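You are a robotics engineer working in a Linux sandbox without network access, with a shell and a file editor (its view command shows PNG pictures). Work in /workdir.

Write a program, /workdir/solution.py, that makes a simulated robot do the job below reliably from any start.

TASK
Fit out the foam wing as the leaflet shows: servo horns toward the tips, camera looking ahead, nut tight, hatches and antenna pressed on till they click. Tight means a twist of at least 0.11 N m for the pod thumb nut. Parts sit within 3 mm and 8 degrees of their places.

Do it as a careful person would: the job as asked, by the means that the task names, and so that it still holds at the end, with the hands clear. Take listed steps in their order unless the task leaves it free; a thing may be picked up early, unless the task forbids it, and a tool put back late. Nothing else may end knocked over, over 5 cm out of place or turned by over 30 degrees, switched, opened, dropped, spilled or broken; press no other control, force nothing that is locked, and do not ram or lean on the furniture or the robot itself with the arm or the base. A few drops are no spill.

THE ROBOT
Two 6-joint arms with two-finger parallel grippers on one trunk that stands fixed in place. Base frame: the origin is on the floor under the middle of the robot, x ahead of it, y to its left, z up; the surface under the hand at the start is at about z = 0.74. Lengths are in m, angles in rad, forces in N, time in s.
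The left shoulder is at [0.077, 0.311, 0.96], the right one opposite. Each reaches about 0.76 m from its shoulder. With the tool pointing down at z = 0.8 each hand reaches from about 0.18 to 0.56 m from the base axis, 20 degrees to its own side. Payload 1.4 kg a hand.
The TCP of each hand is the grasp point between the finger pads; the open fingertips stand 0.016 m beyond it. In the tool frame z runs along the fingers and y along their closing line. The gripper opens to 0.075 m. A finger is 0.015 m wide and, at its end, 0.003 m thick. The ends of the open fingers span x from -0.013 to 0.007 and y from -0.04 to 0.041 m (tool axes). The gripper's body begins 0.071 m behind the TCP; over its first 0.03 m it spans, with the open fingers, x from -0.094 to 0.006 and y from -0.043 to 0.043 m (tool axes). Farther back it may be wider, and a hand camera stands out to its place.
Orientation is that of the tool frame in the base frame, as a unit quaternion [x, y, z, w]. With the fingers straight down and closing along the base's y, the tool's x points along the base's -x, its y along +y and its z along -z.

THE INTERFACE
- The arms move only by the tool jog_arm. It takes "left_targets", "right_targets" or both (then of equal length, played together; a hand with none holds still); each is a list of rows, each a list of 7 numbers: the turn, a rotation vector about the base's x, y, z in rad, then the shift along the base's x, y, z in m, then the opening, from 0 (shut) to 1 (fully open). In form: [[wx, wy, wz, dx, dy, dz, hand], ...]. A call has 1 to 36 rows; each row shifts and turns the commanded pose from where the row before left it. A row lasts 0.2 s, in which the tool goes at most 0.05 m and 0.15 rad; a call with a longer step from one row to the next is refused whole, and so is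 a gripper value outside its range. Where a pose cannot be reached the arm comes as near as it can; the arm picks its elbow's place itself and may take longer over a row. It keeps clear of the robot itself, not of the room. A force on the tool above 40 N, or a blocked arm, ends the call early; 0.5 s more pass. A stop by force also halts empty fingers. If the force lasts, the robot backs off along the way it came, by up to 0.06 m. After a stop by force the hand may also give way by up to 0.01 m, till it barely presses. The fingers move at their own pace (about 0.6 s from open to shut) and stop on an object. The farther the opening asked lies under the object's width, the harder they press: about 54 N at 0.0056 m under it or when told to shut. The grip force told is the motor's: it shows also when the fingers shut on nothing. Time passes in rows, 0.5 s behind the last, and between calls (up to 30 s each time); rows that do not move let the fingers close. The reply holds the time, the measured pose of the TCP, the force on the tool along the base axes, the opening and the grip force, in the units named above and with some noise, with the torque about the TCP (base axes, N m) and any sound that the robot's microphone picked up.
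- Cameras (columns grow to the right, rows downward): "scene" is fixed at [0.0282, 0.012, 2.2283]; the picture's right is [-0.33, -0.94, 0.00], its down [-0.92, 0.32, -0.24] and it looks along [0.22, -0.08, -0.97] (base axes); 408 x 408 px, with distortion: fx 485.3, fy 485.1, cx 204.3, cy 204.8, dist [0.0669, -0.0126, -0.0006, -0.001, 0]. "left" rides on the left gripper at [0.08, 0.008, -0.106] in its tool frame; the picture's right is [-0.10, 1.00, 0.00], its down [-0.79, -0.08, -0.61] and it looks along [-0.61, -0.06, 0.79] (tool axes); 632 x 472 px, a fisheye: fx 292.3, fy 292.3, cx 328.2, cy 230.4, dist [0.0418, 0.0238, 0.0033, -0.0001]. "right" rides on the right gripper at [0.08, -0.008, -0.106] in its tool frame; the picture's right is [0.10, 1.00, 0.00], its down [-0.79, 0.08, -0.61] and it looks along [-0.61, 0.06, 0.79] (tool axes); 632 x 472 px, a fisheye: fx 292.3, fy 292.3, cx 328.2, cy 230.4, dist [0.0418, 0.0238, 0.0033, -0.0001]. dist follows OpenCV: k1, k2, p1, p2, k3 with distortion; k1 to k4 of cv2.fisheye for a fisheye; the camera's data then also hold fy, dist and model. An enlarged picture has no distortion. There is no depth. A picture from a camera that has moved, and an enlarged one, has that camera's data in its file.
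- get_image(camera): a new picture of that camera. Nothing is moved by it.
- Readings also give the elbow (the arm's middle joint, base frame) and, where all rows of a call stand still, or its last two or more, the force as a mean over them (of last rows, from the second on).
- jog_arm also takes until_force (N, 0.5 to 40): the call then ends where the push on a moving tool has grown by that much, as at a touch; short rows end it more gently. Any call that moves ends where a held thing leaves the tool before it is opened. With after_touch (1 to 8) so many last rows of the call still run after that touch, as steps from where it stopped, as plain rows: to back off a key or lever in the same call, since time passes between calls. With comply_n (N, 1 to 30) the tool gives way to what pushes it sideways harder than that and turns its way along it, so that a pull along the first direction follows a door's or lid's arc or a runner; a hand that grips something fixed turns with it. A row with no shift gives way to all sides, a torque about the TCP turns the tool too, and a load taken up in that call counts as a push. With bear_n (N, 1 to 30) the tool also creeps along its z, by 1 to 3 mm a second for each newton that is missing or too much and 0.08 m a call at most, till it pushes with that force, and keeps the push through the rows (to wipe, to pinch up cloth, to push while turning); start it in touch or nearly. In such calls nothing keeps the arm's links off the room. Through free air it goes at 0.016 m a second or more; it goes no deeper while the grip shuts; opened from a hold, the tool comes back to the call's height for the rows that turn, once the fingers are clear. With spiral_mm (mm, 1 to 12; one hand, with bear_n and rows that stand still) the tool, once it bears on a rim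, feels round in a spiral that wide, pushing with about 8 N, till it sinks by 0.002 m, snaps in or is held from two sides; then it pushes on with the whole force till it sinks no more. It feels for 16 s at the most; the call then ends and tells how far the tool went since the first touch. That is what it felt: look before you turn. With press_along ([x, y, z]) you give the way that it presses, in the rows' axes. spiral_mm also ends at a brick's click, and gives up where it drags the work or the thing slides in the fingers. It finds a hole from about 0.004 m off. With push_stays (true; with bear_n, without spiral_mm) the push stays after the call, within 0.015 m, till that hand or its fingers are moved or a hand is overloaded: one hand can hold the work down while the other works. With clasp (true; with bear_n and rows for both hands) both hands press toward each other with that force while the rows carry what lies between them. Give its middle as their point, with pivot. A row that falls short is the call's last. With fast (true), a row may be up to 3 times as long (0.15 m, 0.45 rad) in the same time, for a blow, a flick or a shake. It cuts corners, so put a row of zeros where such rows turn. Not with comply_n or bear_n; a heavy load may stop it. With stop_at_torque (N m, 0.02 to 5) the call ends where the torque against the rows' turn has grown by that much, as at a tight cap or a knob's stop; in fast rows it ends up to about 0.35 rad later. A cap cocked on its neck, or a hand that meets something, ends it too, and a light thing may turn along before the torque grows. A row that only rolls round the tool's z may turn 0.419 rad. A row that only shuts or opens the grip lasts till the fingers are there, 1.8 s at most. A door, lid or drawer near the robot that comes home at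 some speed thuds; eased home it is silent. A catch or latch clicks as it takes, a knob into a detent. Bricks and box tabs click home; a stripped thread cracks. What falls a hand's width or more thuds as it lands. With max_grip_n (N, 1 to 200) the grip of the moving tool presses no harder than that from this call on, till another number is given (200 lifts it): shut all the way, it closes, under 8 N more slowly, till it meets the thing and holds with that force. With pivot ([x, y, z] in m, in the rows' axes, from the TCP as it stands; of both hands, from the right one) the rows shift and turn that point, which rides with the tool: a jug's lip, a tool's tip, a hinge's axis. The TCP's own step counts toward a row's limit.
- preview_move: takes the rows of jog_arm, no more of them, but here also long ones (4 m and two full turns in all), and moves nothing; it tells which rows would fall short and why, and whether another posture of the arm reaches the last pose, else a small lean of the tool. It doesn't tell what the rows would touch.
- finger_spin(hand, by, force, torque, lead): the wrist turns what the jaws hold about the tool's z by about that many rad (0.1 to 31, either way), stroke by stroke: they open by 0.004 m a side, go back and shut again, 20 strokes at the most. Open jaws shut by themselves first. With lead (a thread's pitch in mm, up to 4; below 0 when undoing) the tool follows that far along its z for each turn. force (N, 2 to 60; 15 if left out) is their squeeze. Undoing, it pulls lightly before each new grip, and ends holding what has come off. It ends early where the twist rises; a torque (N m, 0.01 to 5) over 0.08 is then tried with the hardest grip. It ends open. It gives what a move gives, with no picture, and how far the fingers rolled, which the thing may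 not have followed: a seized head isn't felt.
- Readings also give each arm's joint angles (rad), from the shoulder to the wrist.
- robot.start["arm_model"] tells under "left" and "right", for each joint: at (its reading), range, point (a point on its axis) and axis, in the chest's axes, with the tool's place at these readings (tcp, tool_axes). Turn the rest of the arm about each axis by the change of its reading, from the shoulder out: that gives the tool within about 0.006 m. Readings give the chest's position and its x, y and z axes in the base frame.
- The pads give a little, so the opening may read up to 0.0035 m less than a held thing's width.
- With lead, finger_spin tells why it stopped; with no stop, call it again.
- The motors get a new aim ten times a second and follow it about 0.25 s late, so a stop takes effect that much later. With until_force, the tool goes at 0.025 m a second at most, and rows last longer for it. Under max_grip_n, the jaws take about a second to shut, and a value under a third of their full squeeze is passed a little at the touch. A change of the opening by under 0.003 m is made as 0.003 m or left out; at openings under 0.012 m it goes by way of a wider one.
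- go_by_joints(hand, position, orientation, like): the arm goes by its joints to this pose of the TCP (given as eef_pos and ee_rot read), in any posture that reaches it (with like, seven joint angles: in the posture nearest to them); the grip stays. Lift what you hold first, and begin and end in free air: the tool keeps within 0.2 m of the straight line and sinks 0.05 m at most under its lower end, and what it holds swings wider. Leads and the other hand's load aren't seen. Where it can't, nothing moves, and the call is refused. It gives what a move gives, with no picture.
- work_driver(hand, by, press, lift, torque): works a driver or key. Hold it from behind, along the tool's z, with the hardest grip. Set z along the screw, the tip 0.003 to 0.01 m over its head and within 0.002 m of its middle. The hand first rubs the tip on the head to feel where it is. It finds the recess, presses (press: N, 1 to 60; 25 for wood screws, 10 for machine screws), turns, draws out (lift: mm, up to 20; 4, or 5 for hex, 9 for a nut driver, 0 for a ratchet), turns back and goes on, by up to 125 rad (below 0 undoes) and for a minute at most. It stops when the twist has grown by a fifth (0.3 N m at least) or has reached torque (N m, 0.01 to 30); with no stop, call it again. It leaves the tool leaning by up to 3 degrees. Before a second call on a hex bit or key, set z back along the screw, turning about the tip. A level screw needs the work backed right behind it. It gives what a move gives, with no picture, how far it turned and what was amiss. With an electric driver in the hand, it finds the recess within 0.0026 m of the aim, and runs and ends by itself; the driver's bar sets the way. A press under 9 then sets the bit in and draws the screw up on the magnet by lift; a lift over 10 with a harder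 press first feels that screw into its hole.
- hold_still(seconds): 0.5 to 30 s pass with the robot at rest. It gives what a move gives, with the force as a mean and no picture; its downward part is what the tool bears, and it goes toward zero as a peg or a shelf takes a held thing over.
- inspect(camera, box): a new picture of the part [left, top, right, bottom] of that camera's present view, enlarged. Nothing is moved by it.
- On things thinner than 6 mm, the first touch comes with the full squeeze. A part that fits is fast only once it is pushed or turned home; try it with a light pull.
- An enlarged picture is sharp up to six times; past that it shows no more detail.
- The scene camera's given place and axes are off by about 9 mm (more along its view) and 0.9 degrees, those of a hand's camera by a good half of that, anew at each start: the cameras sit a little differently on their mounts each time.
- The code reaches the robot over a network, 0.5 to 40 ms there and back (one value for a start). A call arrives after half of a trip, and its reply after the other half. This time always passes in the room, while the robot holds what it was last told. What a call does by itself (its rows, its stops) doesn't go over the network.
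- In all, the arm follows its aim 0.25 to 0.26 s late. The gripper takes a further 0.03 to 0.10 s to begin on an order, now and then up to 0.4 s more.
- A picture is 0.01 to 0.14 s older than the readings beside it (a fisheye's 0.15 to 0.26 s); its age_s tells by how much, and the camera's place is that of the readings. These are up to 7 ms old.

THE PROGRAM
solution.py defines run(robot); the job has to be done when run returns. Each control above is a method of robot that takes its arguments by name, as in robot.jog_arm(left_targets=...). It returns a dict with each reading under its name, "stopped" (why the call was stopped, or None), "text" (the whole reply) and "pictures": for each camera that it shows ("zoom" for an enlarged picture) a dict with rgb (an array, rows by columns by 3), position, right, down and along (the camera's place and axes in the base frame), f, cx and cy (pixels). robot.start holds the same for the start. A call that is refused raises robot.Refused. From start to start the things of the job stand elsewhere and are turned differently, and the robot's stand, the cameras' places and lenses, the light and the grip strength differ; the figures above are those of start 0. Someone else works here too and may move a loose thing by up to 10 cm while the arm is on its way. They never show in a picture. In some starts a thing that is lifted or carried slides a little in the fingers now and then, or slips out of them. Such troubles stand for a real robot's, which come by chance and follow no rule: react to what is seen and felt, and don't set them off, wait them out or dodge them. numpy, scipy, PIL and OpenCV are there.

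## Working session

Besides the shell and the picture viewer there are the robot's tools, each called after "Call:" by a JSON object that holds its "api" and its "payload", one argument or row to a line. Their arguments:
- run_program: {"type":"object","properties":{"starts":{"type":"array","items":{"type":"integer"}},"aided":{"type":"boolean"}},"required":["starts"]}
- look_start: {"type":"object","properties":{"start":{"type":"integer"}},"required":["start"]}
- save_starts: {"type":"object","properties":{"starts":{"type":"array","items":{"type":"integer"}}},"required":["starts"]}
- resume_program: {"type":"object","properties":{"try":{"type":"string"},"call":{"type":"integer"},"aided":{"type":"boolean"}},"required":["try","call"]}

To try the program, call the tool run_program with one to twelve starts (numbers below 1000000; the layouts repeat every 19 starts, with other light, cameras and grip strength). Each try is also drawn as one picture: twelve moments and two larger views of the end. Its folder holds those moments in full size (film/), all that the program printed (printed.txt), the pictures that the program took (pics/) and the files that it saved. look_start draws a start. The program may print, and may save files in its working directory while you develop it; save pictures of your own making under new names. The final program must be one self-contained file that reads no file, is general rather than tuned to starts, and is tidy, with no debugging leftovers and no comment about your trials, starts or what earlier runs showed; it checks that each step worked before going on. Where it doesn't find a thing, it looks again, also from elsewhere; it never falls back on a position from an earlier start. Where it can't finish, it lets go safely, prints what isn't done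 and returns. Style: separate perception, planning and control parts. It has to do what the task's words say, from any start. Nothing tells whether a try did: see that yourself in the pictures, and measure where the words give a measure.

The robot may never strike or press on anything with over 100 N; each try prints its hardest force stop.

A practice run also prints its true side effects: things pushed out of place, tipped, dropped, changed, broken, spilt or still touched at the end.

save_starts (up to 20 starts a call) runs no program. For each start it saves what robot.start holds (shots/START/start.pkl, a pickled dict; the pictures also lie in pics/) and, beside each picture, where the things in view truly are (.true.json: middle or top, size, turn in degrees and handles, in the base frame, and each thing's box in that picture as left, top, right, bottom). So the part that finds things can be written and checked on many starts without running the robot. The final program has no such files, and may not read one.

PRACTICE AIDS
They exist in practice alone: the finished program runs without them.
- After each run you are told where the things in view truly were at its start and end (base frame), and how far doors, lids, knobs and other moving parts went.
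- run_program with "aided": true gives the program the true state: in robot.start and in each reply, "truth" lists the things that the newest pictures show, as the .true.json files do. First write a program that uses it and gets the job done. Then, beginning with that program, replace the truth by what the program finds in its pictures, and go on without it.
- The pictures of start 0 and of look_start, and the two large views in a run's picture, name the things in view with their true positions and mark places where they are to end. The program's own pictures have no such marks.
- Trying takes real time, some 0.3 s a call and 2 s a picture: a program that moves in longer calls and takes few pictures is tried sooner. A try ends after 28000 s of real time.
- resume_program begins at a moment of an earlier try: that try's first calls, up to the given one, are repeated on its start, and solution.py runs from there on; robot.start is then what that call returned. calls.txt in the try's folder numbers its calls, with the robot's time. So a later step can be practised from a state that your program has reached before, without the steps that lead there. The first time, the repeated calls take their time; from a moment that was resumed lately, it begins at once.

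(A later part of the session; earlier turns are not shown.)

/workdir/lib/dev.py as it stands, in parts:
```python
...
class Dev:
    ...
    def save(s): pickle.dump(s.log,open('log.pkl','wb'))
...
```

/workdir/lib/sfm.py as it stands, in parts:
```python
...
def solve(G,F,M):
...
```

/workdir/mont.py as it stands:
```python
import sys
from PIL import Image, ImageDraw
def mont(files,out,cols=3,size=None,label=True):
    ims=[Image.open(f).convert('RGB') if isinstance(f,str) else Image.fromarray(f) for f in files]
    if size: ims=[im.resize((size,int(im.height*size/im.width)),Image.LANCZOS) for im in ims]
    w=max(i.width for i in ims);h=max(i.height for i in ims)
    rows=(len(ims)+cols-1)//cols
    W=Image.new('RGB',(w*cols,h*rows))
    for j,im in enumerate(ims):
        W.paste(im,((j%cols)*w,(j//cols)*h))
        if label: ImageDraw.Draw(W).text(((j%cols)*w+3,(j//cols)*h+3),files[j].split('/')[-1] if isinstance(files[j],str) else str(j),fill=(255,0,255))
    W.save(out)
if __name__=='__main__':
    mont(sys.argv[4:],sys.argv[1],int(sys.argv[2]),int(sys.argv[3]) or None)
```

```bash
cd /workdir; mkdir -p src; cat > src/a_base.py <<'EOF'
"""Fits out the foam flying wing in the order of its leaflet.

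Lengths are in mm and angles in rad; a pose is a 4 x 4 matrix.  The file has four parts:
geometry and the catalogue of shapes, perception, planning, and control.
"""
import itertools
from dataclasses import dataclass, field

import cv2
import numpy as np
from scipy.spatial.transform import Rotation

cv2.setNumThreads(1)

# ======================================================================================
# Geometry
# ======================================================================================

X, Y, Z = np.eye(3)
DEG = np.pi / 180


def pose(position=(0, 0, 0), rotation=None):
    result = np.eye(4)
    result[:3, 3] = position
    if rotation is not None:
        result[:3, :3] = rotation
    return result


def shift(x, y, z):
    return pose((x, y, z))


def turn(axis, angle=1.0):
    """The pose that turns about an axis through the origin."""
    return pose(rotation=cv2.Rodrigues(np.asarray(axis, float) * angle)[0])


def inv(frame):
    return pose(-frame[:3, :3].T @ frame[:3, 3], frame[:3, :3].T)


def apply(frame, points):
    return np.asarray(points, float) @ frame[:3, :3].T + frame[:3, 3]


def unit(vectors):
    return vectors / np.maximum(np.linalg.norm(vectors, axis=-1, keepdims=True), 1e-12)


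def dot(a, b):
    return np.einsum("...i,...i->...", a, b)


def rotvec(frame):
    return Rotation.from_matrix(frame[:3, :3]).as_rotvec()


def as_step(frame):
    """A pose as six numbers: shift, then rotation vector."""
    return np.r_[frame[:3, 3], rotvec(frame)]


def from_step(step):
    return pose(step[:3], turn(step[3:])[:3, :3])


def heading(frame):
    return np.arctan2(frame[1, 0] - frame[0, 1], frame[0, 0] + frame[1, 1])


def wrap(angle, period=2 * np.pi):
    return (angle + period / 2) % period - period / 2


def gap(a, b):
    """Distance and angle between two poses."""
    step = as_step(inv(a) @ b)
    return np.linalg.norm(step[:3]), np.linalg.norm(step[3:])


def skew(v):
    return np.array([[0, -v[2], v[1]], [v[2], 0, -v[0]], [-v[1], v[0], 0]])


def adjoint(frame):
    """Carries a small step from a frame's own axes into those of its parent."""
    rotation = frame[:3, :3]
    return np.block([[rotation, skew(frame[:3, 3]) @ rotation], [np.zeros((3, 3)), rotation]])


def spread(shift_mm, turn_deg):
    """Covariance of a small step from its standard deviations."""
    return np.diag(np.r_[np.broadcast_to(shift_mm, 3), np.broadcast_to(turn_deg, 3) * DEG] ** 2)


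EOF
cat > src/b_shapes.py <<'EOF'
class Solid:
    """A convex body lofted through rings of corners and grown by a rounding radius."""

    def __init__(self, rings, colour, radius=0.0, creases=True, outline=True):
        self.rings = np.array(rings, float)
        self.colour, self.radius, self.creases, self.outline = colour, radius, creases, outline
        self.corners = self.rings.reshape(-1, 3)
        count, sides = self.rings.shape[:2]
        index = np.arange(count * sides).reshape(count, sides)
        faces = [[index[i, j], index[i, (j + 1) % sides], index[i + 1, (j + 1) % sides], index[i + 1, j]]
                 for i in range(count - 1) for j in range(sides)] + [list(index[0][::-1]), list(index[-1])]
        normals, offsets, owners = [], [], {}
        for number, face in enumerate(faces):
            corners = self.corners[face]
            normal = unit(np.cross(corners, np.roll(corners, -1, 0)).sum(0))
            normal *= np.sign(normal @ (corners.mean(0) - self.corners.mean(0)))
            normals.append(normal)
            offsets.append((self.corners @ normal).max() + radius)
            for a, b in zip(face, face[1:] + face[:1]):
                owners.setdefault((min(a, b), max(a, b)), []).append(number)
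        self.normals, self.offsets = np.array(normals), np.array(offsets)
        self.edges = np.array([ends + tuple(pair) for ends, pair in owners.items()])

    def moved(self, frame):
        return Solid(apply(frame, self.rings), self.colour, self.radius, self.creases, self.outline)


def rectangle(x0, x1, y0, y1, z):
    return [(x0, y0, z), (x1, y0, z), (x1, y1, z), (x0, y1, z)]


def box(x0, x1, y0, y1, z0, z1, colour, radius=0.0, **options):
    r = radius
    return Solid([rectangle(x0 + r, x1 - r, y0 + r, y1 - r, z) for z in (z0 + r, z1 - r)], colour, r, **options)


def block(length, width, z0, z1, colour, radius=0.0, **options):
    return box(-length / 2, length / 2, -width / 2, width / 2, z0, z1, colour, radius, **options)


def circle(x, y, z, radius, sides=20):
    angles = np.arange(sides) * 2 * np.pi / sides
    return np.c_[x + radius * np.cos(angles), y + radius * np.sin(angles), np.full(sides, z)]


def lathe(profile, colour, x=0.0, y=0.0, sides=20, **options):
    """A body of revolution about an upright axis; the profile lists (radius, height)."""
    return Solid([circle(x, y, z, radius, sides) for radius, z in profile], colour, **options)


def mirrored(points):
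    return np.array(points, float)[::-1] * (1, -1, 1)


@dataclass
class Marking:
    """A line on a surface.  Seen from the side `facing`, the colour lies to its left."""
    points: np.ndarray
    colour: str
    closed: bool = True
    facing: tuple = (0, 0, 1)
    slack: float = 0.1


class Shape:
    """Solids and markings in one frame, with points spread along all their edges."""

    def __init__(self, solids, markings=(), spacing=1.5):
        self.solids, self.markings = list(solids), list(markings)
        rows = []
        for number, solid in enumerate(self.solids):
            for a, b, one, two in solid.edges if solid.outline else ():
                n1, n2 = solid.normals[one], solid.normals[two]
                rows.append((solid.corners[a], solid.corners[b], n1, n2, solid.radius, number,
                             solid.creases and n1 @ n2 < 0.85, solid.colour, 0.1 + 0.05 * solid.radius))
        for marking in self.markings:
            points = np.asarray(marking.points, float)
            ends = zip(points, np.roll(points, -1, 0)) if marking.closed else zip(points, points[1:])
            rows += [(a, b, marking.facing, marking.facing, 0, -1, False, marking.colour, marking.slack)
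                     for a, b in ends]
        columns = [np.array(column) for column in zip(*rows)] if rows else [np.zeros((0, 3))] * 9
        self.start, self.end, self.normal1, self.normal2, self.radius, self.owner, self.sharp, \
            self.colour, self.slack = columns
        lengths = np.linalg.norm(self.end - self.start, axis=1)
        counts = np.maximum(1, np.round(lengths / spacing)).astype(int)
        self.edge = np.repeat(np.arange(len(counts)), counts)
        self.share = (np.arange(counts.sum()) - np.repeat(np.cumsum(counts) - counts, counts) + 0.5) / counts[self.edge]
        self.length = (lengths / counts)[self.edge]
        self.corners = np.vstack([solid.corners + solid.radius * way for solid in self.solids
                                  for way in (np.r_[np.eye(3), -np.eye(3)] if solid.radius else [np.zeros(3)])])
        self.low, self.high = self.corners.min(0), self.corners.max(0)
        self.middle, self.extent = (self.low + self.high) / 2, np.linalg.norm(self.high - self.low) / 2
        self.normals = np.vstack([solid.normals for solid in self.solids])
        self.offsets = np.concatenate([solid.offsets for solid in self.solids])
        self.first_plane = np.cumsum([0] + [len(solid.offsets) for solid in self.solids[:-1]])

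    def contour(self, eye, edge=None, share=None):
        """The edge points as seen from `eye`: place, tangent, outward normal, whether they show
        and whether they are creases rather than outline."""
        edge, share = (self.edge, self.share) if edge is None else (edge, share)
        along = (self.end - self.start)[edge]
        points = self.start[edge] + share[:, None] * along
        along, ray = unit(along), unit(points - eye)
        n1, n2 = self.normal1[edge], self.normal2[edge]
        marking = self.owner[edge] < 0
        normal = unit(np.cross(along, ray))
        outward = np.where(marking[:, None], np.cross(along, n1), n1 + n2)
        normal *= np.where(dot(normal, outward) < 0, -1, 1)[:, None]
        face1, face2 = -dot(n1, ray), -dot(n2, ray)
        outline = (face1 > 0) != (face2 > 0)
        crease = self.sharp[edge] & (np.minimum(face1, face2) > 0.15)
        points += self.radius[edge][:, None] * np.where(crease[:, None], unit(n1 + n2), normal)
        shows = np.where(marking, face1 > 0.2, outline | crease) & (np.abs(dot(along, ray)) < 0.97)
        return points, along, normal, shows, crease

    def hides(self, eye, points, margin=0.0, short=0.4):
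        """For each point and each solid, whether the solid lies between the eye and the point."""
        ray = points - eye
        distance = np.linalg.norm(ray, axis=1, keepdims=True)
        slope = (ray / distance) @ self.normals.T
        reach = (self.offsets + margin - self.normals @ eye) / np.where(np.abs(slope) < 1e-9, 1e-9, slope)
        enters = np.maximum.reduceat(np.where(slope < 0, reach, 0), self.first_plane, axis=1)
        leaves = np.minimum.reduceat(np.where(slope >= 0, reach, np.inf), self.first_plane, axis=1)
        return enters < np.minimum(leaves, distance - short)

    def clearance(self, points):
        """Roughly the distance of each point from the shape; negative inside."""
        heights = points @ self.normals.T - self.offsets
        return np.maximum.reduceat(heights, self.first_plane, axis=1).min(1)


EOF
cat > src/d_fit.py <<'EOF'
# ======================================================================================
# Perception: pictures, colours and the fit of a shape to the edges in a picture
# ======================================================================================

# Hue in degrees, its tolerance, and the usual saturation, in the measure of colour_features.
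HUES = {"blue": (-116, 22, 0.75), "yellow": (82, 14, 1.0), "gold": (79, 16, 0.85), "green": (168, 24, 0.55),
        "red": (33, 14, 1.0), "crimson": (12, 14, 0.95), "purple": (-55, 25, 0.75), "teal": (-148, 20, 0.8),
        "orange": (62, 12, 1.0), "tan": (63, 25, 0.28)}


def colour_features(rgb):
    """Log brightness, saturation and hue of balanced colours."""
    logs = np.log(np.maximum(rgb, 0) + np.float32(10))
    a = (logs[..., 0] - logs[..., 1]) * np.float32(0.7071)
    b = (logs[..., 0] + logs[..., 1] - 2 * logs[..., 2]) * np.float32(0.4082)
    return logs.mean(-1), np.hypot(a, b), np.degrees(np.arctan2(b, a))


def colour_lean(features, colour):
    """How much a colour leans toward the named one; a step of 1 is a clear difference."""
    brightness, saturation, hue = features
    if colour in HUES:
        centre, tolerance, usual = HUES[colour]
        match = np.exp(-0.5 * (wrap(hue - centre, 360) / (1.5 * tolerance)) ** 2)
        return 4 * np.minimum(saturation / usual, 1.3) * match
    if colour == "black":
        return -4 * brightness - 5 * saturation
    if colour == "hollow":
        return -7 * brightness
    if colour == "foam":
        return 2 * brightness - 6 * saturation
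    return 4 * brightness - 8 * saturation


class Picture:
    """A picture with its lens.  Points are given in the camera's frame."""

    def __init__(self, data, balance=(1, 1, 1)):
        self.rgb = np.asarray(data["rgb"], np.float32) * np.asarray(balance, np.float32)
        self.focal = np.array([data["f"], data.get("fy", data["f"])], float)
        self.centre = np.array([data["cx"], data["cy"]], float) - 0.5
        self.bend = np.r_[1, data["dist"]] if data.get("model") == "fisheye" else None
        self.size = np.array(self.rgb.shape[1::-1])
        self.blurred = {}

    def project(self, points):
        if self.bend is None:
            return points[..., :2] / np.maximum(points[..., 2:], 1e-3) * self.focal + self.centre
        off_axis = np.maximum(np.hypot(points[..., 0], points[..., 1]), 1e-9)
        angle = np.arctan2(off_axis, points[..., 2])
        scale = angle * np.polynomial.polynomial.polyval(angle ** 2, self.bend) / off_axis
        return points[..., :2] * scale[..., None] * self.focal + self.centre

    def rays(self, pixels):
        flat = (np.asarray(pixels, float) - self.centre) / self.focal
        if self.bend is None:
            return unit(np.concatenate([flat, np.ones_like(flat[..., :1])], -1))
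        radius = np.maximum(np.linalg.norm(flat, axis=-1, keepdims=True), 1e-9)
        angle = radius
        for _ in range(8):
            angle = radius / np.polynomial.polynomial.polyval(angle ** 2, self.bend)
        return np.concatenate([flat / radius * np.sin(angle), np.cos(angle)], -1)

    def holds(self, points, border=3):
        pixels = self.project(points)
        inside = np.all((pixels > border) & (pixels < self.size - 1 - border), -1)
        return inside & (points[..., 2] > 0.42 * np.linalg.norm(points, axis=-1))

    def pixel_size(self, points):
        """Millimetres that one pixel covers at these points."""
        distance = np.linalg.norm(points, axis=-1)
        return (distance if self.bend is not None else points[..., 2] * (points[..., 2] / distance) ** 0.5) / self.focal[0]

    def sample(self, points, blur=0.7):
        blur = round(blur, 1)
        if blur not in self.blurred:
            self.blurred[blur] = cv2.GaussianBlur(self.rgb, (0, 0), blur)
        pixels = self.project(points).astype(np.float32).reshape(len(points), -1, 2)
        colours = cv2.remap(self.blurred[blur], pixels, None, cv2.INTER_LINEAR, borderMode=cv2.BORDER_REPLICATE)
        return colours.reshape(points.shape)


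@dataclass
class Edges:
    """Edge points of a shape, each with the image edges that it may be."""
    index: np.ndarray       # which of the shape's edge points
    points: np.ndarray      # in the shape's frame
    planes: np.ndarray      # per candidate, the normal of the plane through the camera and the image edge
    merit: np.ndarray       # per candidate, from 0 to 1
    sigma: np.ndarray
    weight: np.ndarray
    crease: np.ndarray


def find_edges(pictures, shape, frame, reach, blockers=(), choices=3):
    """Searches across the shape's visible edges, each in the sharpest picture that shows it.
    `frame` is the shape's pose in the camera's frame; blockers are (shape, pose, margin)."""
    eye = inv(frame)[:3, 3]
    local, along, normal, shows, crease = shape.contour(eye)
    points = apply(frame, local)
    sizes = np.array([np.where(picture.holds(points), picture.pixel_size(points), np.inf) for picture in pictures])
    index = np.flatnonzero(shows & np.isfinite(sizes.min(0)))
    probe = local[index] + 0.15 * normal[index] * (shape.owner[shape.edge[index]] >= 0)[:, None]
    hidden = shape.hides(eye, probe)
    hidden &= np.arange(len(shape.solids)) != shape.owner[shape.edge[index]][:, None]
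    index = index[~hidden.any(1)]
    for other, other_frame, margin in blockers:
        back = inv(other_frame)
        index = index[~other.hides(back[:3, 3], apply(back, points[index]), margin, 0.5 + 2 * margin).any(1)]
    found = []
    for number, picture in enumerate(pictures):
        mine = index[sizes.argmin(0)[index] == number]
        if not len(mine):
            continue
        pixel = sizes[number, mine]
        stride = np.maximum(pixel * 0.8, reach / 12)
        half = int(np.clip(np.ceil(reach / stride.min()), 3, 12)) + 3
        tangent, across = along[mine] @ frame[:3, :3].T, normal[mine] @ frame[:3, :3].T
        line = points[mine, None] + (np.arange(-half, half + 1) * stride[:, None])[..., None] * across[:, None]
        width = (0.33 * shape.length[mine])[:, None, None] * tangent[:, None]
        blur = max(0.7, 0.6 * float(np.median(stride / pixel)))
        profile = sum(picture.sample(line + side * width, blur) for side in (-1, 0, 1)) / 3
        slope = np.linalg.norm(profile[:, 2:] - profile[:, :-2], axis=-1)[:, 1:-1]
        features, lean = colour_features(profile), np.zeros(profile.shape[:2])
        colours = shape.colour[shape.edge[mine]]
        for colour in set(colours):
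            lean[colours == colour] = colour_lean([f[colours == colour] for f in features], colour)
        fall = lean[:, 1:-5] - lean[:, 5:-1]
        before, strength, after = slope[:, :-2], slope[:, 1:-1], slope[:, 2:]
        merit = strength / (strength + 25) * ((strength >= before) & (strength > after) & (strength > 5))
        merit *= np.where(crease[mine, None], 0.6, np.clip(fall, 0.02, 1))
        best = np.argsort(-merit, 1)[:, :choices]
        peak = 0.5 * (before - after) / np.minimum(before - 2 * strength + after, -1e-6)
        offset = (best + np.clip(np.take_along_axis(peak, best, 1), -0.5, 0.5) - (half - 3)) * stride[:, None]
        planes = unit(np.cross(tangent[:, None], points[mine, None] + offset[..., None] * across[:, None]))
        planes *= np.sign(dot(planes, across[:, None]))[..., None]
        edge = shape.edge[mine]
        slack = shape.slack[edge] + crease[mine] * (0.1 + 0.4 * shape.radius[edge])
        found.append((mine, local[mine], planes, np.take_along_axis(merit, best, 1),
                      np.hypot(slack, 0.5 * stride), np.minimum(shape.length[mine] / 3, 1), crease[mine]))
    return Edges(*(np.concatenate(column) for column in zip(*found))) if found else None


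@dataclass
class Fit:
    frame: np.ndarray
    information: np.ndarray     # inverse covariance of a small step in the shape's own axes, from the edges alone
    support: float = 0.0        # share of the visible outline that lies on a fitting image edge
    seen: float = 0.0           # length of the visible outline
    edges: Edges = None


def fit_shape(pictures, shape, guess, covariance, reaches, blockers=(), prior=None):
    """Moves the shape from `guess` onto the image edges.  `covariance` tells how far it may lie from
    the prior pose (the guess, if none is given), in the shape's own axes."""
    frame, prior, stiffness = guess, guess if prior is None else prior, np.linalg.inv(covariance)
    fit = Fit(guess, np.zeros((6, 6)))
    for reach in reaches:
        edges = find_edges(pictures, shape, frame, reach, blockers)
        if edges is None:
            return Fit(frame, np.zeros((6, 6)))
        for scale in reach * np.array([0.6, 0.45, 0.3, 0.2, 0.15, 0.1]):
            planes = edges.planes @ frame[:3, :3]
            miss = dot(edges.planes, apply(frame, edges.points)[:, None])
            width = np.hypot(scale, 1.5 * edges.sigma)[:, None]
            likely = edges.merit * np.exp(-0.5 * (miss / width) ** 2)
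            likely /= likely.sum(1, keepdims=True) + 0.12
            weight = (likely * (edges.weight / (edges.sigma ** 2 + 0.1 * scale ** 2))[:, None]).ravel()
            rows = np.concatenate([planes, np.cross(edges.points[:, None], planes)], -1).reshape(-1, 6)
            information = 0.3 * (rows.T * weight) @ rows
            pull = 0.3 * (rows.T * weight) @ miss.ravel() + stiffness @ as_step(inv(prior) @ frame)
            frame = frame @ from_step(-np.linalg.solve(information + stiffness, pull))
        length = shape.length[edges.index] * ~edges.crease
        fit = Fit(frame, information, likely.sum(1) @ length / max(length.sum(), 1e-6), length.sum(), edges)
    return fit


EOF
cat > build.py <<'EOF'
import glob,sys
text=''.join(open(f).read() for f in sorted(glob.glob('/workdir/src/*.py')))
open('/workdir/lib/core.py','w').write(text.rstrip()+'\n')
if len(sys.argv)>1: open('/workdir/solution.py','w').write(text.rstrip()+'\n')
EOF
python3 build.py
cat > lib/cal.py <<'EOF'
"""offline model calibration + drawing helpers"""
import pickle, json, sys
sys.path.insert(0,'/workdir')
from core import *
from mont import mont
from scipy.optimize import least_squares
np.set_printoptions(precision=2,suppress=True,linewidth=200)
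def camera_pose(p):
    R=np.array([p['right'],p['down'],p['along']],float).T; u,s,vt=np.linalg.svd(R); return pose(np.array(p['position'])*1000,u@vt)
def groups(L):
    G=[]
    for l in L:
        if 'box' not in l: G.append([l])
        else: G[-1].append(l)
    return G
def survey_log(i): return pickle.load(open(f"/workdir/runs/{'006' if 1<=i<=9 else '007'}_start{i}/log.pkl",'rb'))
def truth(i):
    T={}
    for c in ('scene','left','right'):
        for t in json.load(open(f'/workdir/shots/{i}/pics/000_{c}.true.json'))['things']: T[(t['name'],tuple(t['centre']))]=t
    return list(T.values())
def draw(pic,items,scale=1,blockers=(),crop=None,im=None):
    if im is None:
        im=np.clip(pic.rgb,0,255).astype(np.uint8)
        if scale!=1: im=cv2.resize(im,None,fx=scale,fy=scale,interpolation=cv2.INTER_CUBIC)
    U=[]
    for shape,frame in items:
        e=find_edges([pic],shape,frame,0.8,blockers)
        if e is None: continue
        P=apply(frame,e.points); u=(pic.project(P)+0.5)*scale-0.5; U.append(u)
        miss=dot(e.planes,P[:,None]); ok=((abs(miss)<2.5*e.sigma[:,None])&(e.merit>0.15)).any(1)
        for q,o,c in zip(u,ok,e.crease): cv2.circle(im,(int(q[0]*16),int(q[1]*16)),18,((0,255,255) if c else (0,255,0)) if o else (255,0,255),-1,cv2.LINE_AA,4)
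    if crop and U:
        U=np.vstack(U); c=(U.min(0)+U.max(0))/2; h=max((U.max(0)-U.min(0)).max()/2*1.25,20); k=crop/(2*h)
        im=cv2.warpAffine(im,np.array([[k,0,crop/2-k*c[0]],[0,k,crop/2-k*c[1]]]),(crop,crop),flags=cv2.INTER_CUBIC)
    return im
def bundle(make,params,sig,obs,reaches,verbose=True):
    """make(dict)->Shape; obs: list of dict(pics,frame,cov,prior,blockers). Refines params and frames."""
    names=[k for k in params if sig.get(k,sig['*'])>0]; p0=np.array([params[k] for k in names],float); p=p0.copy(); s0=np.array([sig.get(k,sig['*']) for k in names])
    mk=lambda v:make({**params,**dict(zip(names,v))})
    for reach in reaches:
        shape=mk(p); shapes=[mk(p+0.02*s0[i]*np.eye(len(p))[i]) for i in range(len(p))]
        data=[]
        for o in obs:
            f=fit_shape(o['pics'],shape,o['frame'],o['cov'],[reach],o.get('blockers',()),o.get('prior',o['frame'])); o['frame']=f.frame; o['support']=f.support
            e=find_edges(o['pics'],shape,f.frame,reach,o.get('blockers',()))
            if e is None: continue
            eye=inv(f.frame)[:3,3]; a=(eye,shape.edge[e.index],shape.share[e.index]); b=shape.contour(*a)[0]
            D=np.stack([(s.contour(*a)[0]-b)/(0.02*s0[i]) for i,s in enumerate(shapes)],-1); D[abs(D*s0).max((1,2))>60]=0
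            data.append((o,e,D))
        dp=np.zeros(len(p))
        for scale in reach*np.array([0.6,0.45,0.3,0.2,0.15,0.1,0.1]):
            H=np.diag(1/s0**2); g=(p+dp-p0)/s0**2; back=[]
            for o,e,D in data:
                fr=o['frame']; pts=e.points+D@dp; pl=e.planes@fr[:3,:3]; miss=dot(e.planes,apply(fr,pts)[:,None])
                li=e.merit*np.exp(-0.5*(miss/np.hypot(scale,1.5*e.sigma)[:,None])**2); li/=li.sum(1,keepdims=True)+0.12
                w=(li*(e.weight/(e.sigma**2+0.1*scale**2))[:,None]).ravel()*0.3
                A=np.concatenate([pl,np.cross(pts[:,None],pl)],-1).reshape(-1,6); B=np.einsum('nci,nip->ncp',pl,D).reshape(-1,len(p)); m=miss.ravel()
                S=np.linalg.inv(o['cov']); Haa=(A.T*w)@A+S; Hab=(A.T*w)@B; ga=(A.T*w)@m+S@as_step(inv(o.get('prior',fr))@fr); K=np.linalg.inv(Haa)
                H+=(B.T*w)@B-Hab.T@K@Hab; g+=(B.T*w)@m-Hab.T@K@ga; back.append((K,Hab,ga)); o['rms']=np.sqrt((w*m*m).sum()/max(w.sum(),1e-9))
            d=-np.linalg.solve(H,g); dp+=d
            for (o,e,D),(K,Hab,ga) in zip(data,back): o['frame']=o['frame']@from_step(-K@(ga+Hab@d))
        p=p+dp
    sd=np.sqrt(np.diag(np.linalg.inv(H)))
    if verbose:
        print('support',np.array([o['support'] for o in obs]),'rms',np.array([o.get('rms',0) for o in obs]))
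        print(', '.join(f'{k}={v:.{2 if s>0.05 else 4}f}'+(f'(±{d:.1f})' if d>0.25 else '') for k,v,d,s in zip(names,p,sd,s0)))
    return {**params,**dict(zip(names,p))}
EOF
cat > lib/wingcal.py <<'EOF'
from cal import *
P=dict(H=25.3,le0=-107.5,le1=0.6,te0=92.5,te1=0.195,tip=220,z0=1.0,t0=25,t1=-0.0616,ale0=-101.2,ale1=0.58,ate0=96.2,ate1=0.192,
 esc0=67.6,esc1=83.6,escw=18.5,ap0=34,ap1=61,apw=18.5,sp0=17.4,sp1=23.4,spw=111,rx0=-14.2,rx1=0.8,rxw=14.5,b0=-96.4,b1=-25.4,bw=17.5,c0=-132.8,c1=-113.8,cw=10.5,
 p0=-98.3,p1=5,p2=33,p3=86,pw=21.7,pr=2.1,ph=4,pr2=1.2,ph2=3,stud=107.6,pin=125.5,sr=2,sh=11.5,pinr=2,pinh=5,
 vx=-10.8,vy=72.2,vw=14.5,sx=-10.8,sy=72.2,sw=12.5,vox=63.3,voy=122.3,vol=12,vow=12.5,st0=161,st1=186,h0=58,h1=0.262,hw=0.8,el=52.3,
 k0=43,k1=121,ky=202.5,kw=6.3,kh=21,s0=48,s1=116,ksw=2.5,kz=19.5,lez=2,ler=1.5,tez=0.5,fw=30.5,fnose=-143,fnw=13,fsn=-104,fst=100,ftail=143,ftw=19,fr=2.5)
SIG={'*':1.0,'tip':0,'z0':0.01,'le1':0.01,'te1':0.01,'t1':0.005,'ale1':0.01,'ate1':0.01,'h1':0.01,'ale0':0.3,'ate0':0.3,'kh':3,'kz':3}
def make(p):
    g=type('o',(),p); H=g.H
    def top(x,y):
        y=abs(y); le=g.ale0+g.ale1*y; te=g.ate0+g.ate1*y; s=np.clip((x-le)/(te-le),1e-4,1.05)
        return g.z0+(g.t0+g.t1*y)*10*(0.2969*s**.5-0.126*s-0.3516*s*s+0.2843*s**3-0.1015*s**4)
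    def drape(pts,n=4,closed=False):
        pts=np.array(pts,float); o=[]
        for a,b in zip(pts,np.roll(pts,-1,0) if closed else pts[1:]): o+=[a+(b-a)*t for t in np.arange(n)/n]
        if not closed: o.append(pts[-1])
        return np.array([(x,y,top(x,y)) for x,y in o])
    M=[Marking(rectangle(a,b,-w,w,H),'hollow') for a,b,w in ((g.esc0,g.esc1,g.escw),(g.ap0,g.ap1,g.apw),(g.rx0,g.rx1,g.rxw),(g.b0,g.b1,g.bw),(g.c0,g.c1,g.cw))]
    M+=[Marking([(g.sp1,-27,H),(g.sp1,27,H)],'hollow',False),Marking([(g.sp0,27,H),(g.sp0,-27,H)],'hollow',False)]
    sq=lambda x,y,a,b:drape([(x-a,y-b),(x+a,y-b),(x+a,y+b),(x-a,y+b)],3,True)
    M+=[Marking(sq(g.vx,-g.vy,g.vw,g.vw),'hollow'),Marking(sq(g.sx,g.sy,g.sw,g.sw),'hollow')]
    hinge=lambda y:g.h0+g.h1*y; te=lambda y:g.te0+g.te1*y; le=lambda y:g.le0+g.le1*y
    half=[Marking(sq(g.vox,g.voy,g.vol,g.vow),'hollow'),Marking(drape([(g.sp1,36),(g.sp1,g.spw),(g.sp0,g.spw),(g.sp0,36)]),'hollow',False),
      Marking(drape([(le(g.st0)+12,g.st0),(hinge(g.st0)-2,g.st0)],8),'orange',False),Marking(drape([(hinge(g.st1)-2,g.st1),(le(g.st1)+12,g.st1)],8),'orange',False),
      Marking(drape([(hinge(194),194),(hinge(g.el),g.el),(te(g.el)-2,g.el)],6),'orange',False),
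      Marking([(te(g.el+2),g.el+2,g.tez),(te(219),219,g.tez)],'orange',False),
      Marking(drape([(te(g.tip)-1,g.tip),(hinge(g.tip)+1,g.tip)],2),'orange',False),
      Marking(rectangle(g.s0,g.s1,g.ky-g.ksw,g.ky+g.ksw,g.kz),'hollow',slack=0.3)]
    M+=half+[Marking(mirrored(m.points),m.colour,m.closed,slack=m.slack) for m in half]
    r=g.fr; ring=[(g.fnose+r,g.fnw-r*.6),(g.fsn,g.fw-r),(g.fst,g.fw-r),(g.ftail-r,g.ftw-r*.7)]; ring=ring+[(x,-y) for x,y in ring[::-1]]
    S=[Solid([[(x,y,z) for x,y in ring] for z in (r,H-r)],'foam',r,creases=False)]
    S+=[lathe([(g.pr,H),(g.pr,H+g.ph2),(g.pr2,H+g.ph)],'black',x,y,12,creases=False) for x in (g.p0,g.p1,g.p2,g.p3) for y in (-g.pw,g.pw)]
    for s in (1,-1):
        S.append(box(g.k0,g.k1,s*g.ky-g.kw,s*g.ky+g.kw,0,g.kh,'black',1.5,creases=False))
        S.append(Solid([[(le(y)+g.ler*1.17+a,s*y,g.lez+b) for a,b in ((0,0),(6,1),(6,-0.5))] for y in (36,218)],'foam',g.ler,creases=False))
    sh=Shape(S,M,2.0)
    # keep only the front edge of the leading-edge solids, the upper part of the sockets and the ends of the fuselage
    e=sh.edge; mid=sh.start[e]+sh.share[:,None]*(sh.end-sh.start)[e]; ow=sh.owner[e]
    isle=(ow==10)|(ow==12); front=(abs(sh.start[e][:,2]-g.lez)<1e-6)&(abs(sh.end[e][:,2]-g.lez)<1e-6)
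    drop=(isle&~front)|(((ow==9)|(ow==11))&(mid[:,2]<g.kh-3))|((ow==0)&(mid[:,0]>-100)&(mid[:,0]<96))|((ow>=1)&(ow<=8)&(mid[:,2]<H+0.01))
    sh.edge,sh.share,sh.length=e[~drop],sh.share[~drop],sh.length[~drop]
    return sh
if __name__=='__main__':
    L=pickle.load(open('runs/005_start0/log.pkl','rb'))[:71]; G=groups(L); R,C,_=pickle.load(open('wing_sfm4.pkl','rb'))
    obs=[dict(pics=[Picture(l['pic']) for l in g[1:]],frame=inv(pose(c*1000+[0,0,25.3],r)),cov=spread(5,2)) for g,r,c in list(zip(G,R,C))[:11]]
    p=bundle(make,P,SIG,obs,[3,2,1.5,1,0.8,0.8]); pickle.dump((p,[o['frame'] for o in obs]),open('wingcal.pkl','wb'))
    sh=make(p); mont([draw(obs[i]['pics'][j],[(sh,obs[i]['frame'])]) for i,j in ((0,1),(1,2),(5,2),(6,2),(3,0),(4,1))],'v/a.png',3,560)
EOF
time python3 lib/wingcal.py
```

```text
support [0.51 0.77 0.66 0.79 0.69 0.79 0.64 0.82 0.81 0.64 0.59] rms [0.14 0.1  0.18 0.1  0.11 0.08 0.11 0.09 0.06 0.12 0.19]
H=25.17, le0=-102.17, le1=0.5882, te0=94.94, te1=0.1913, z0=0.9993, t0=25.16, t1=-0.0629, ale0=-101.42(±0.3), ale1=0.5775, ate0=95.90(±0.3), ate1=0.1912, esc0=67.03, esc1=83.16, escw=18.55, ap0=33.51, ap1=60.28, apw=18.33, sp0=16.97, sp1=23.06, spw=110.55, rx0=-14.49, rx1=0.58, rxw=14.56, b0=-96.46, b1=-25.75, bw=17.34, c0=-132.67, c1=-113.73, cw=10.58, p0=-98.48, p1=4.40, p2=32.61, p3=85.44, pw=21.41, pr=2.00, ph=4.87(±0.3), pr2=1.00(±0.3), ph2=3.44, stud=107.60(±1.0), pin=125.50(±1.0), sr=2.00(±1.0), sh=11.50(±1.0), pinr=2.00(±1.0), pinh=5.00(±1.0), vx=-11.00, vy=72.05, vw=14.54, sx=-11.00, sy=72.03, sw=12.57, vox=63.02, voy=121.99, vol=12.03, vow=12.54, st0=160.02, st1=185.92, h0=57.43, h1=0.2664, hw=0.80(±1.0), el=52.04, k0=44.37(±0.3), k1=121.01(±0.5), ky=201.92, kw=6.35, kh=19.27, s0=48.39, s1=113.79, ksw=2.75, kz=20.06, lez=2.02, ler=7.07(±0.5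), tez=1.59, fw=31.80, fnose=-141.01, fnw=14.00, fsn=-102.89(±0.4), fst=100.09(±0.6), ftail=144.95, ftw=19.80, fr=3.97
real	2m35.415s
user	1m19.728s
sys	0m58.708s
```

View /workdir/v/a.png

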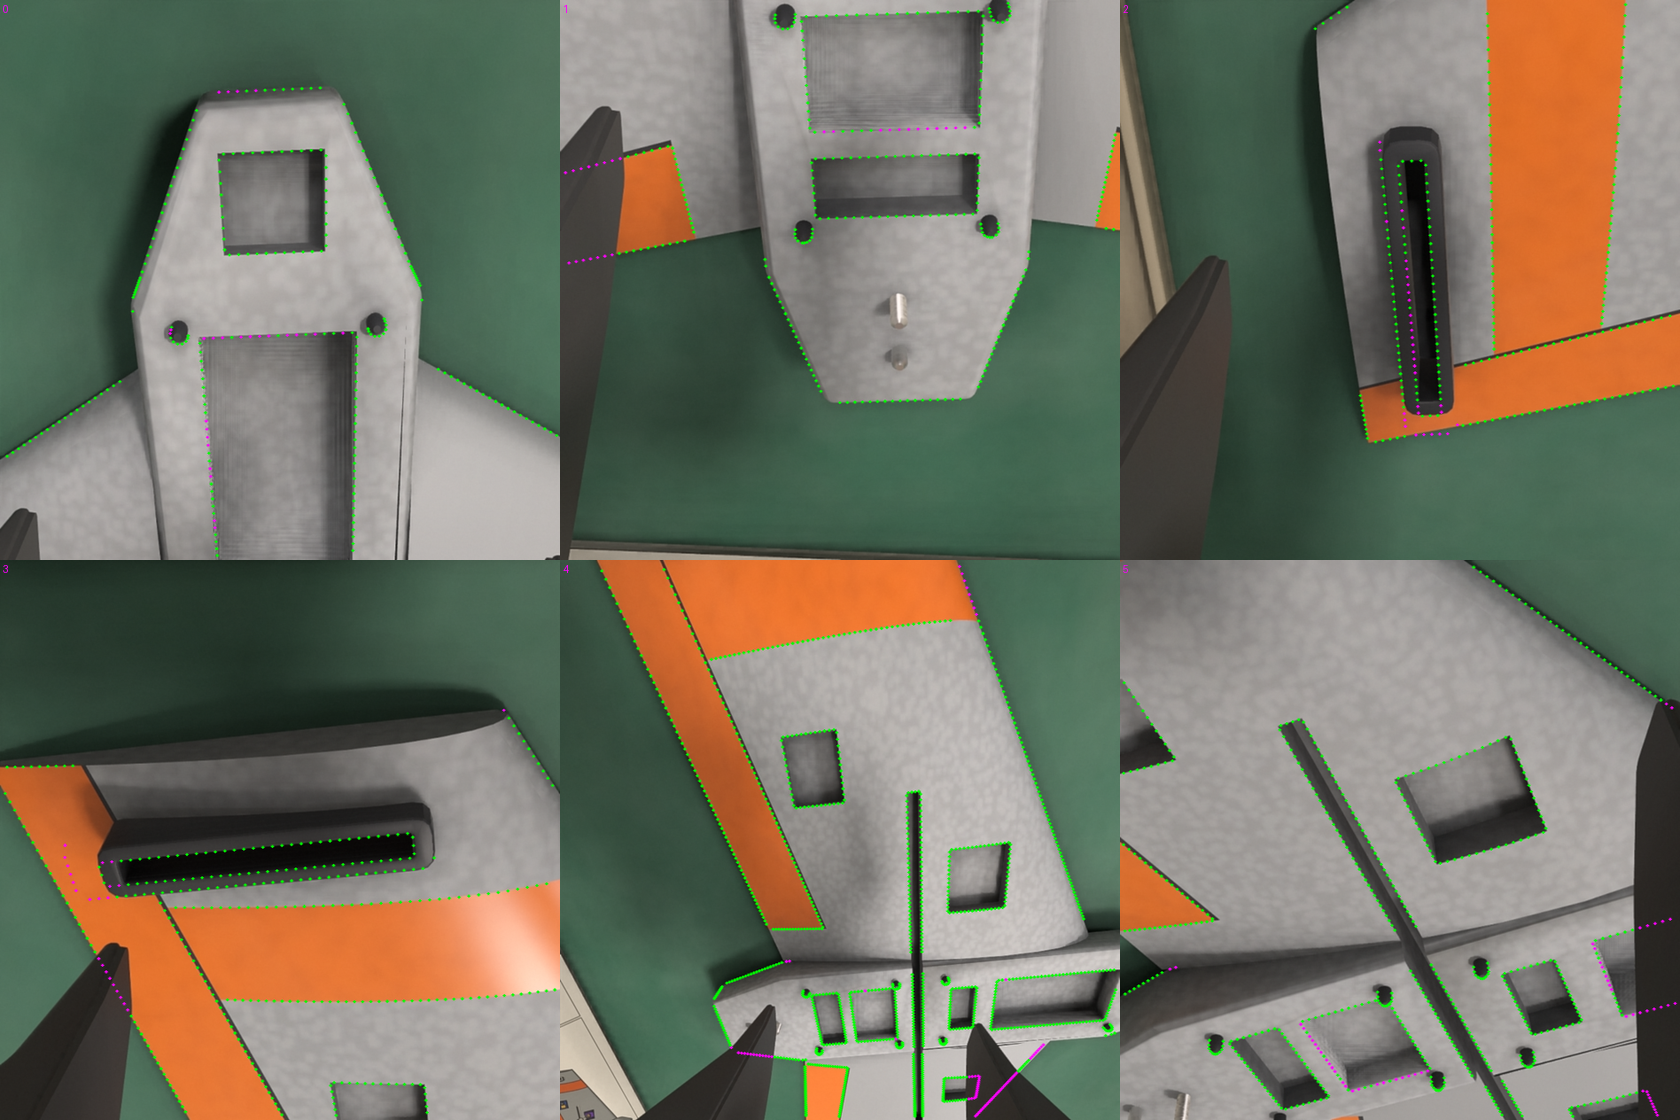

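```bash
cd /workdir
cat > env.sh <<'EOF'
export OMP_NUM_THREADS=1 OPENBLAS_NUM_THREADS=1 MALLOC_TRIM_THRESHOLD_=1000000000 MALLOC_MMAP_THRESHOLD_=1000000000 PYTHONPATH=/workdir/lib:/workdir
cd /workdir
EOF
. ./env.sh; cat >> lib/cal.py <<'EOF'
def plane_view(pic,frame,origin,u,v,ur,vr,res,grid=5):
    """rectified view of a plane in the shape's frame: columns along u, rows down along -v"""
    a=np.arange(ur[0],ur[1],res); b=np.arange(vr[1],vr[0],-res); A,B=np.meshgrid(a,b)
    P=np.array(origin,float)+A[...,None]*np.array(u)+B[...,None]*np.array(v)
    px=pic.project(apply(frame,P)).astype(np.float32); im=cv2.remap(np.clip(pic.rgb,0,255).astype(np.uint8),px,None,cv2.INTER_CUBIC)
    im=((im/255.)**0.7*255).astype(np.uint8)
    if grid:
        for x in np.arange(np.ceil(ur[0]/grid),ur[1]/grid)*grid:
            c=int(round((x-ur[0])/res)); cv2.putText(im,str(int(x)),(c-10,im.shape[0]-3),0,0.35,(255,255,0))
            for y in np.arange(np.ceil(vr[0]/grid),vr[1]/grid)*grid: cv2.circle(im,(c,int(round((vr[1]-y)/res))),1,(255,0,255),-1)
        for y in np.arange(np.ceil(vr[0]/grid),vr[1]/grid)*grid: cv2.putText(im,str(int(y)),(0,int(round((vr[1]-y)/res))+4),0,0.35,(255,255,0))
    return im
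EOF
cat > t2.py <<'EOF'
from cal import *
from PIL import Image
L=pickle.load(open('runs/005_start0/log.pkl','rb'))[:71]; G=groups(L); p,F=pickle.load(open('wingcal.pkl','rb'))
g=lambda i,j:(Picture(G[i][j]['pic']),F[i])
a=[plane_view(*g(i,j),(0,0,0),X,Z,(98,134),(20,42),0.07) for i,j in ((4,5),(3,3),(9,6))]
b=[plane_view(*g(i,j),(0,y,20),X,Y,(40,125),(-10,10),0.0567*2) for i,j,y in ((5,3,-202),(6,3,-202),(7,3,-202),(9,4,202))]
a=np.hstack(a); b=np.vstack([np.hstack(b[:2]),np.hstack(b[2:])]); w=min(a.shape[1],b.shape[1])
Image.fromarray(np.vstack([a[:,:w],b[:,:w]])).save('v/a.png')
EOF
python3 t2.py
```

```text
Traceback (most recent call last):
  File "/workdir/t2.py", line 1, in <module>
    from cal import *
  File "/workdir/lib/cal.py", line 4, in <module>
    from core import *
  File "/workdir/lib/core.py", line 9, in <module>
    import cv2
ModuleNotFoundError: No module named 'cv2'
```

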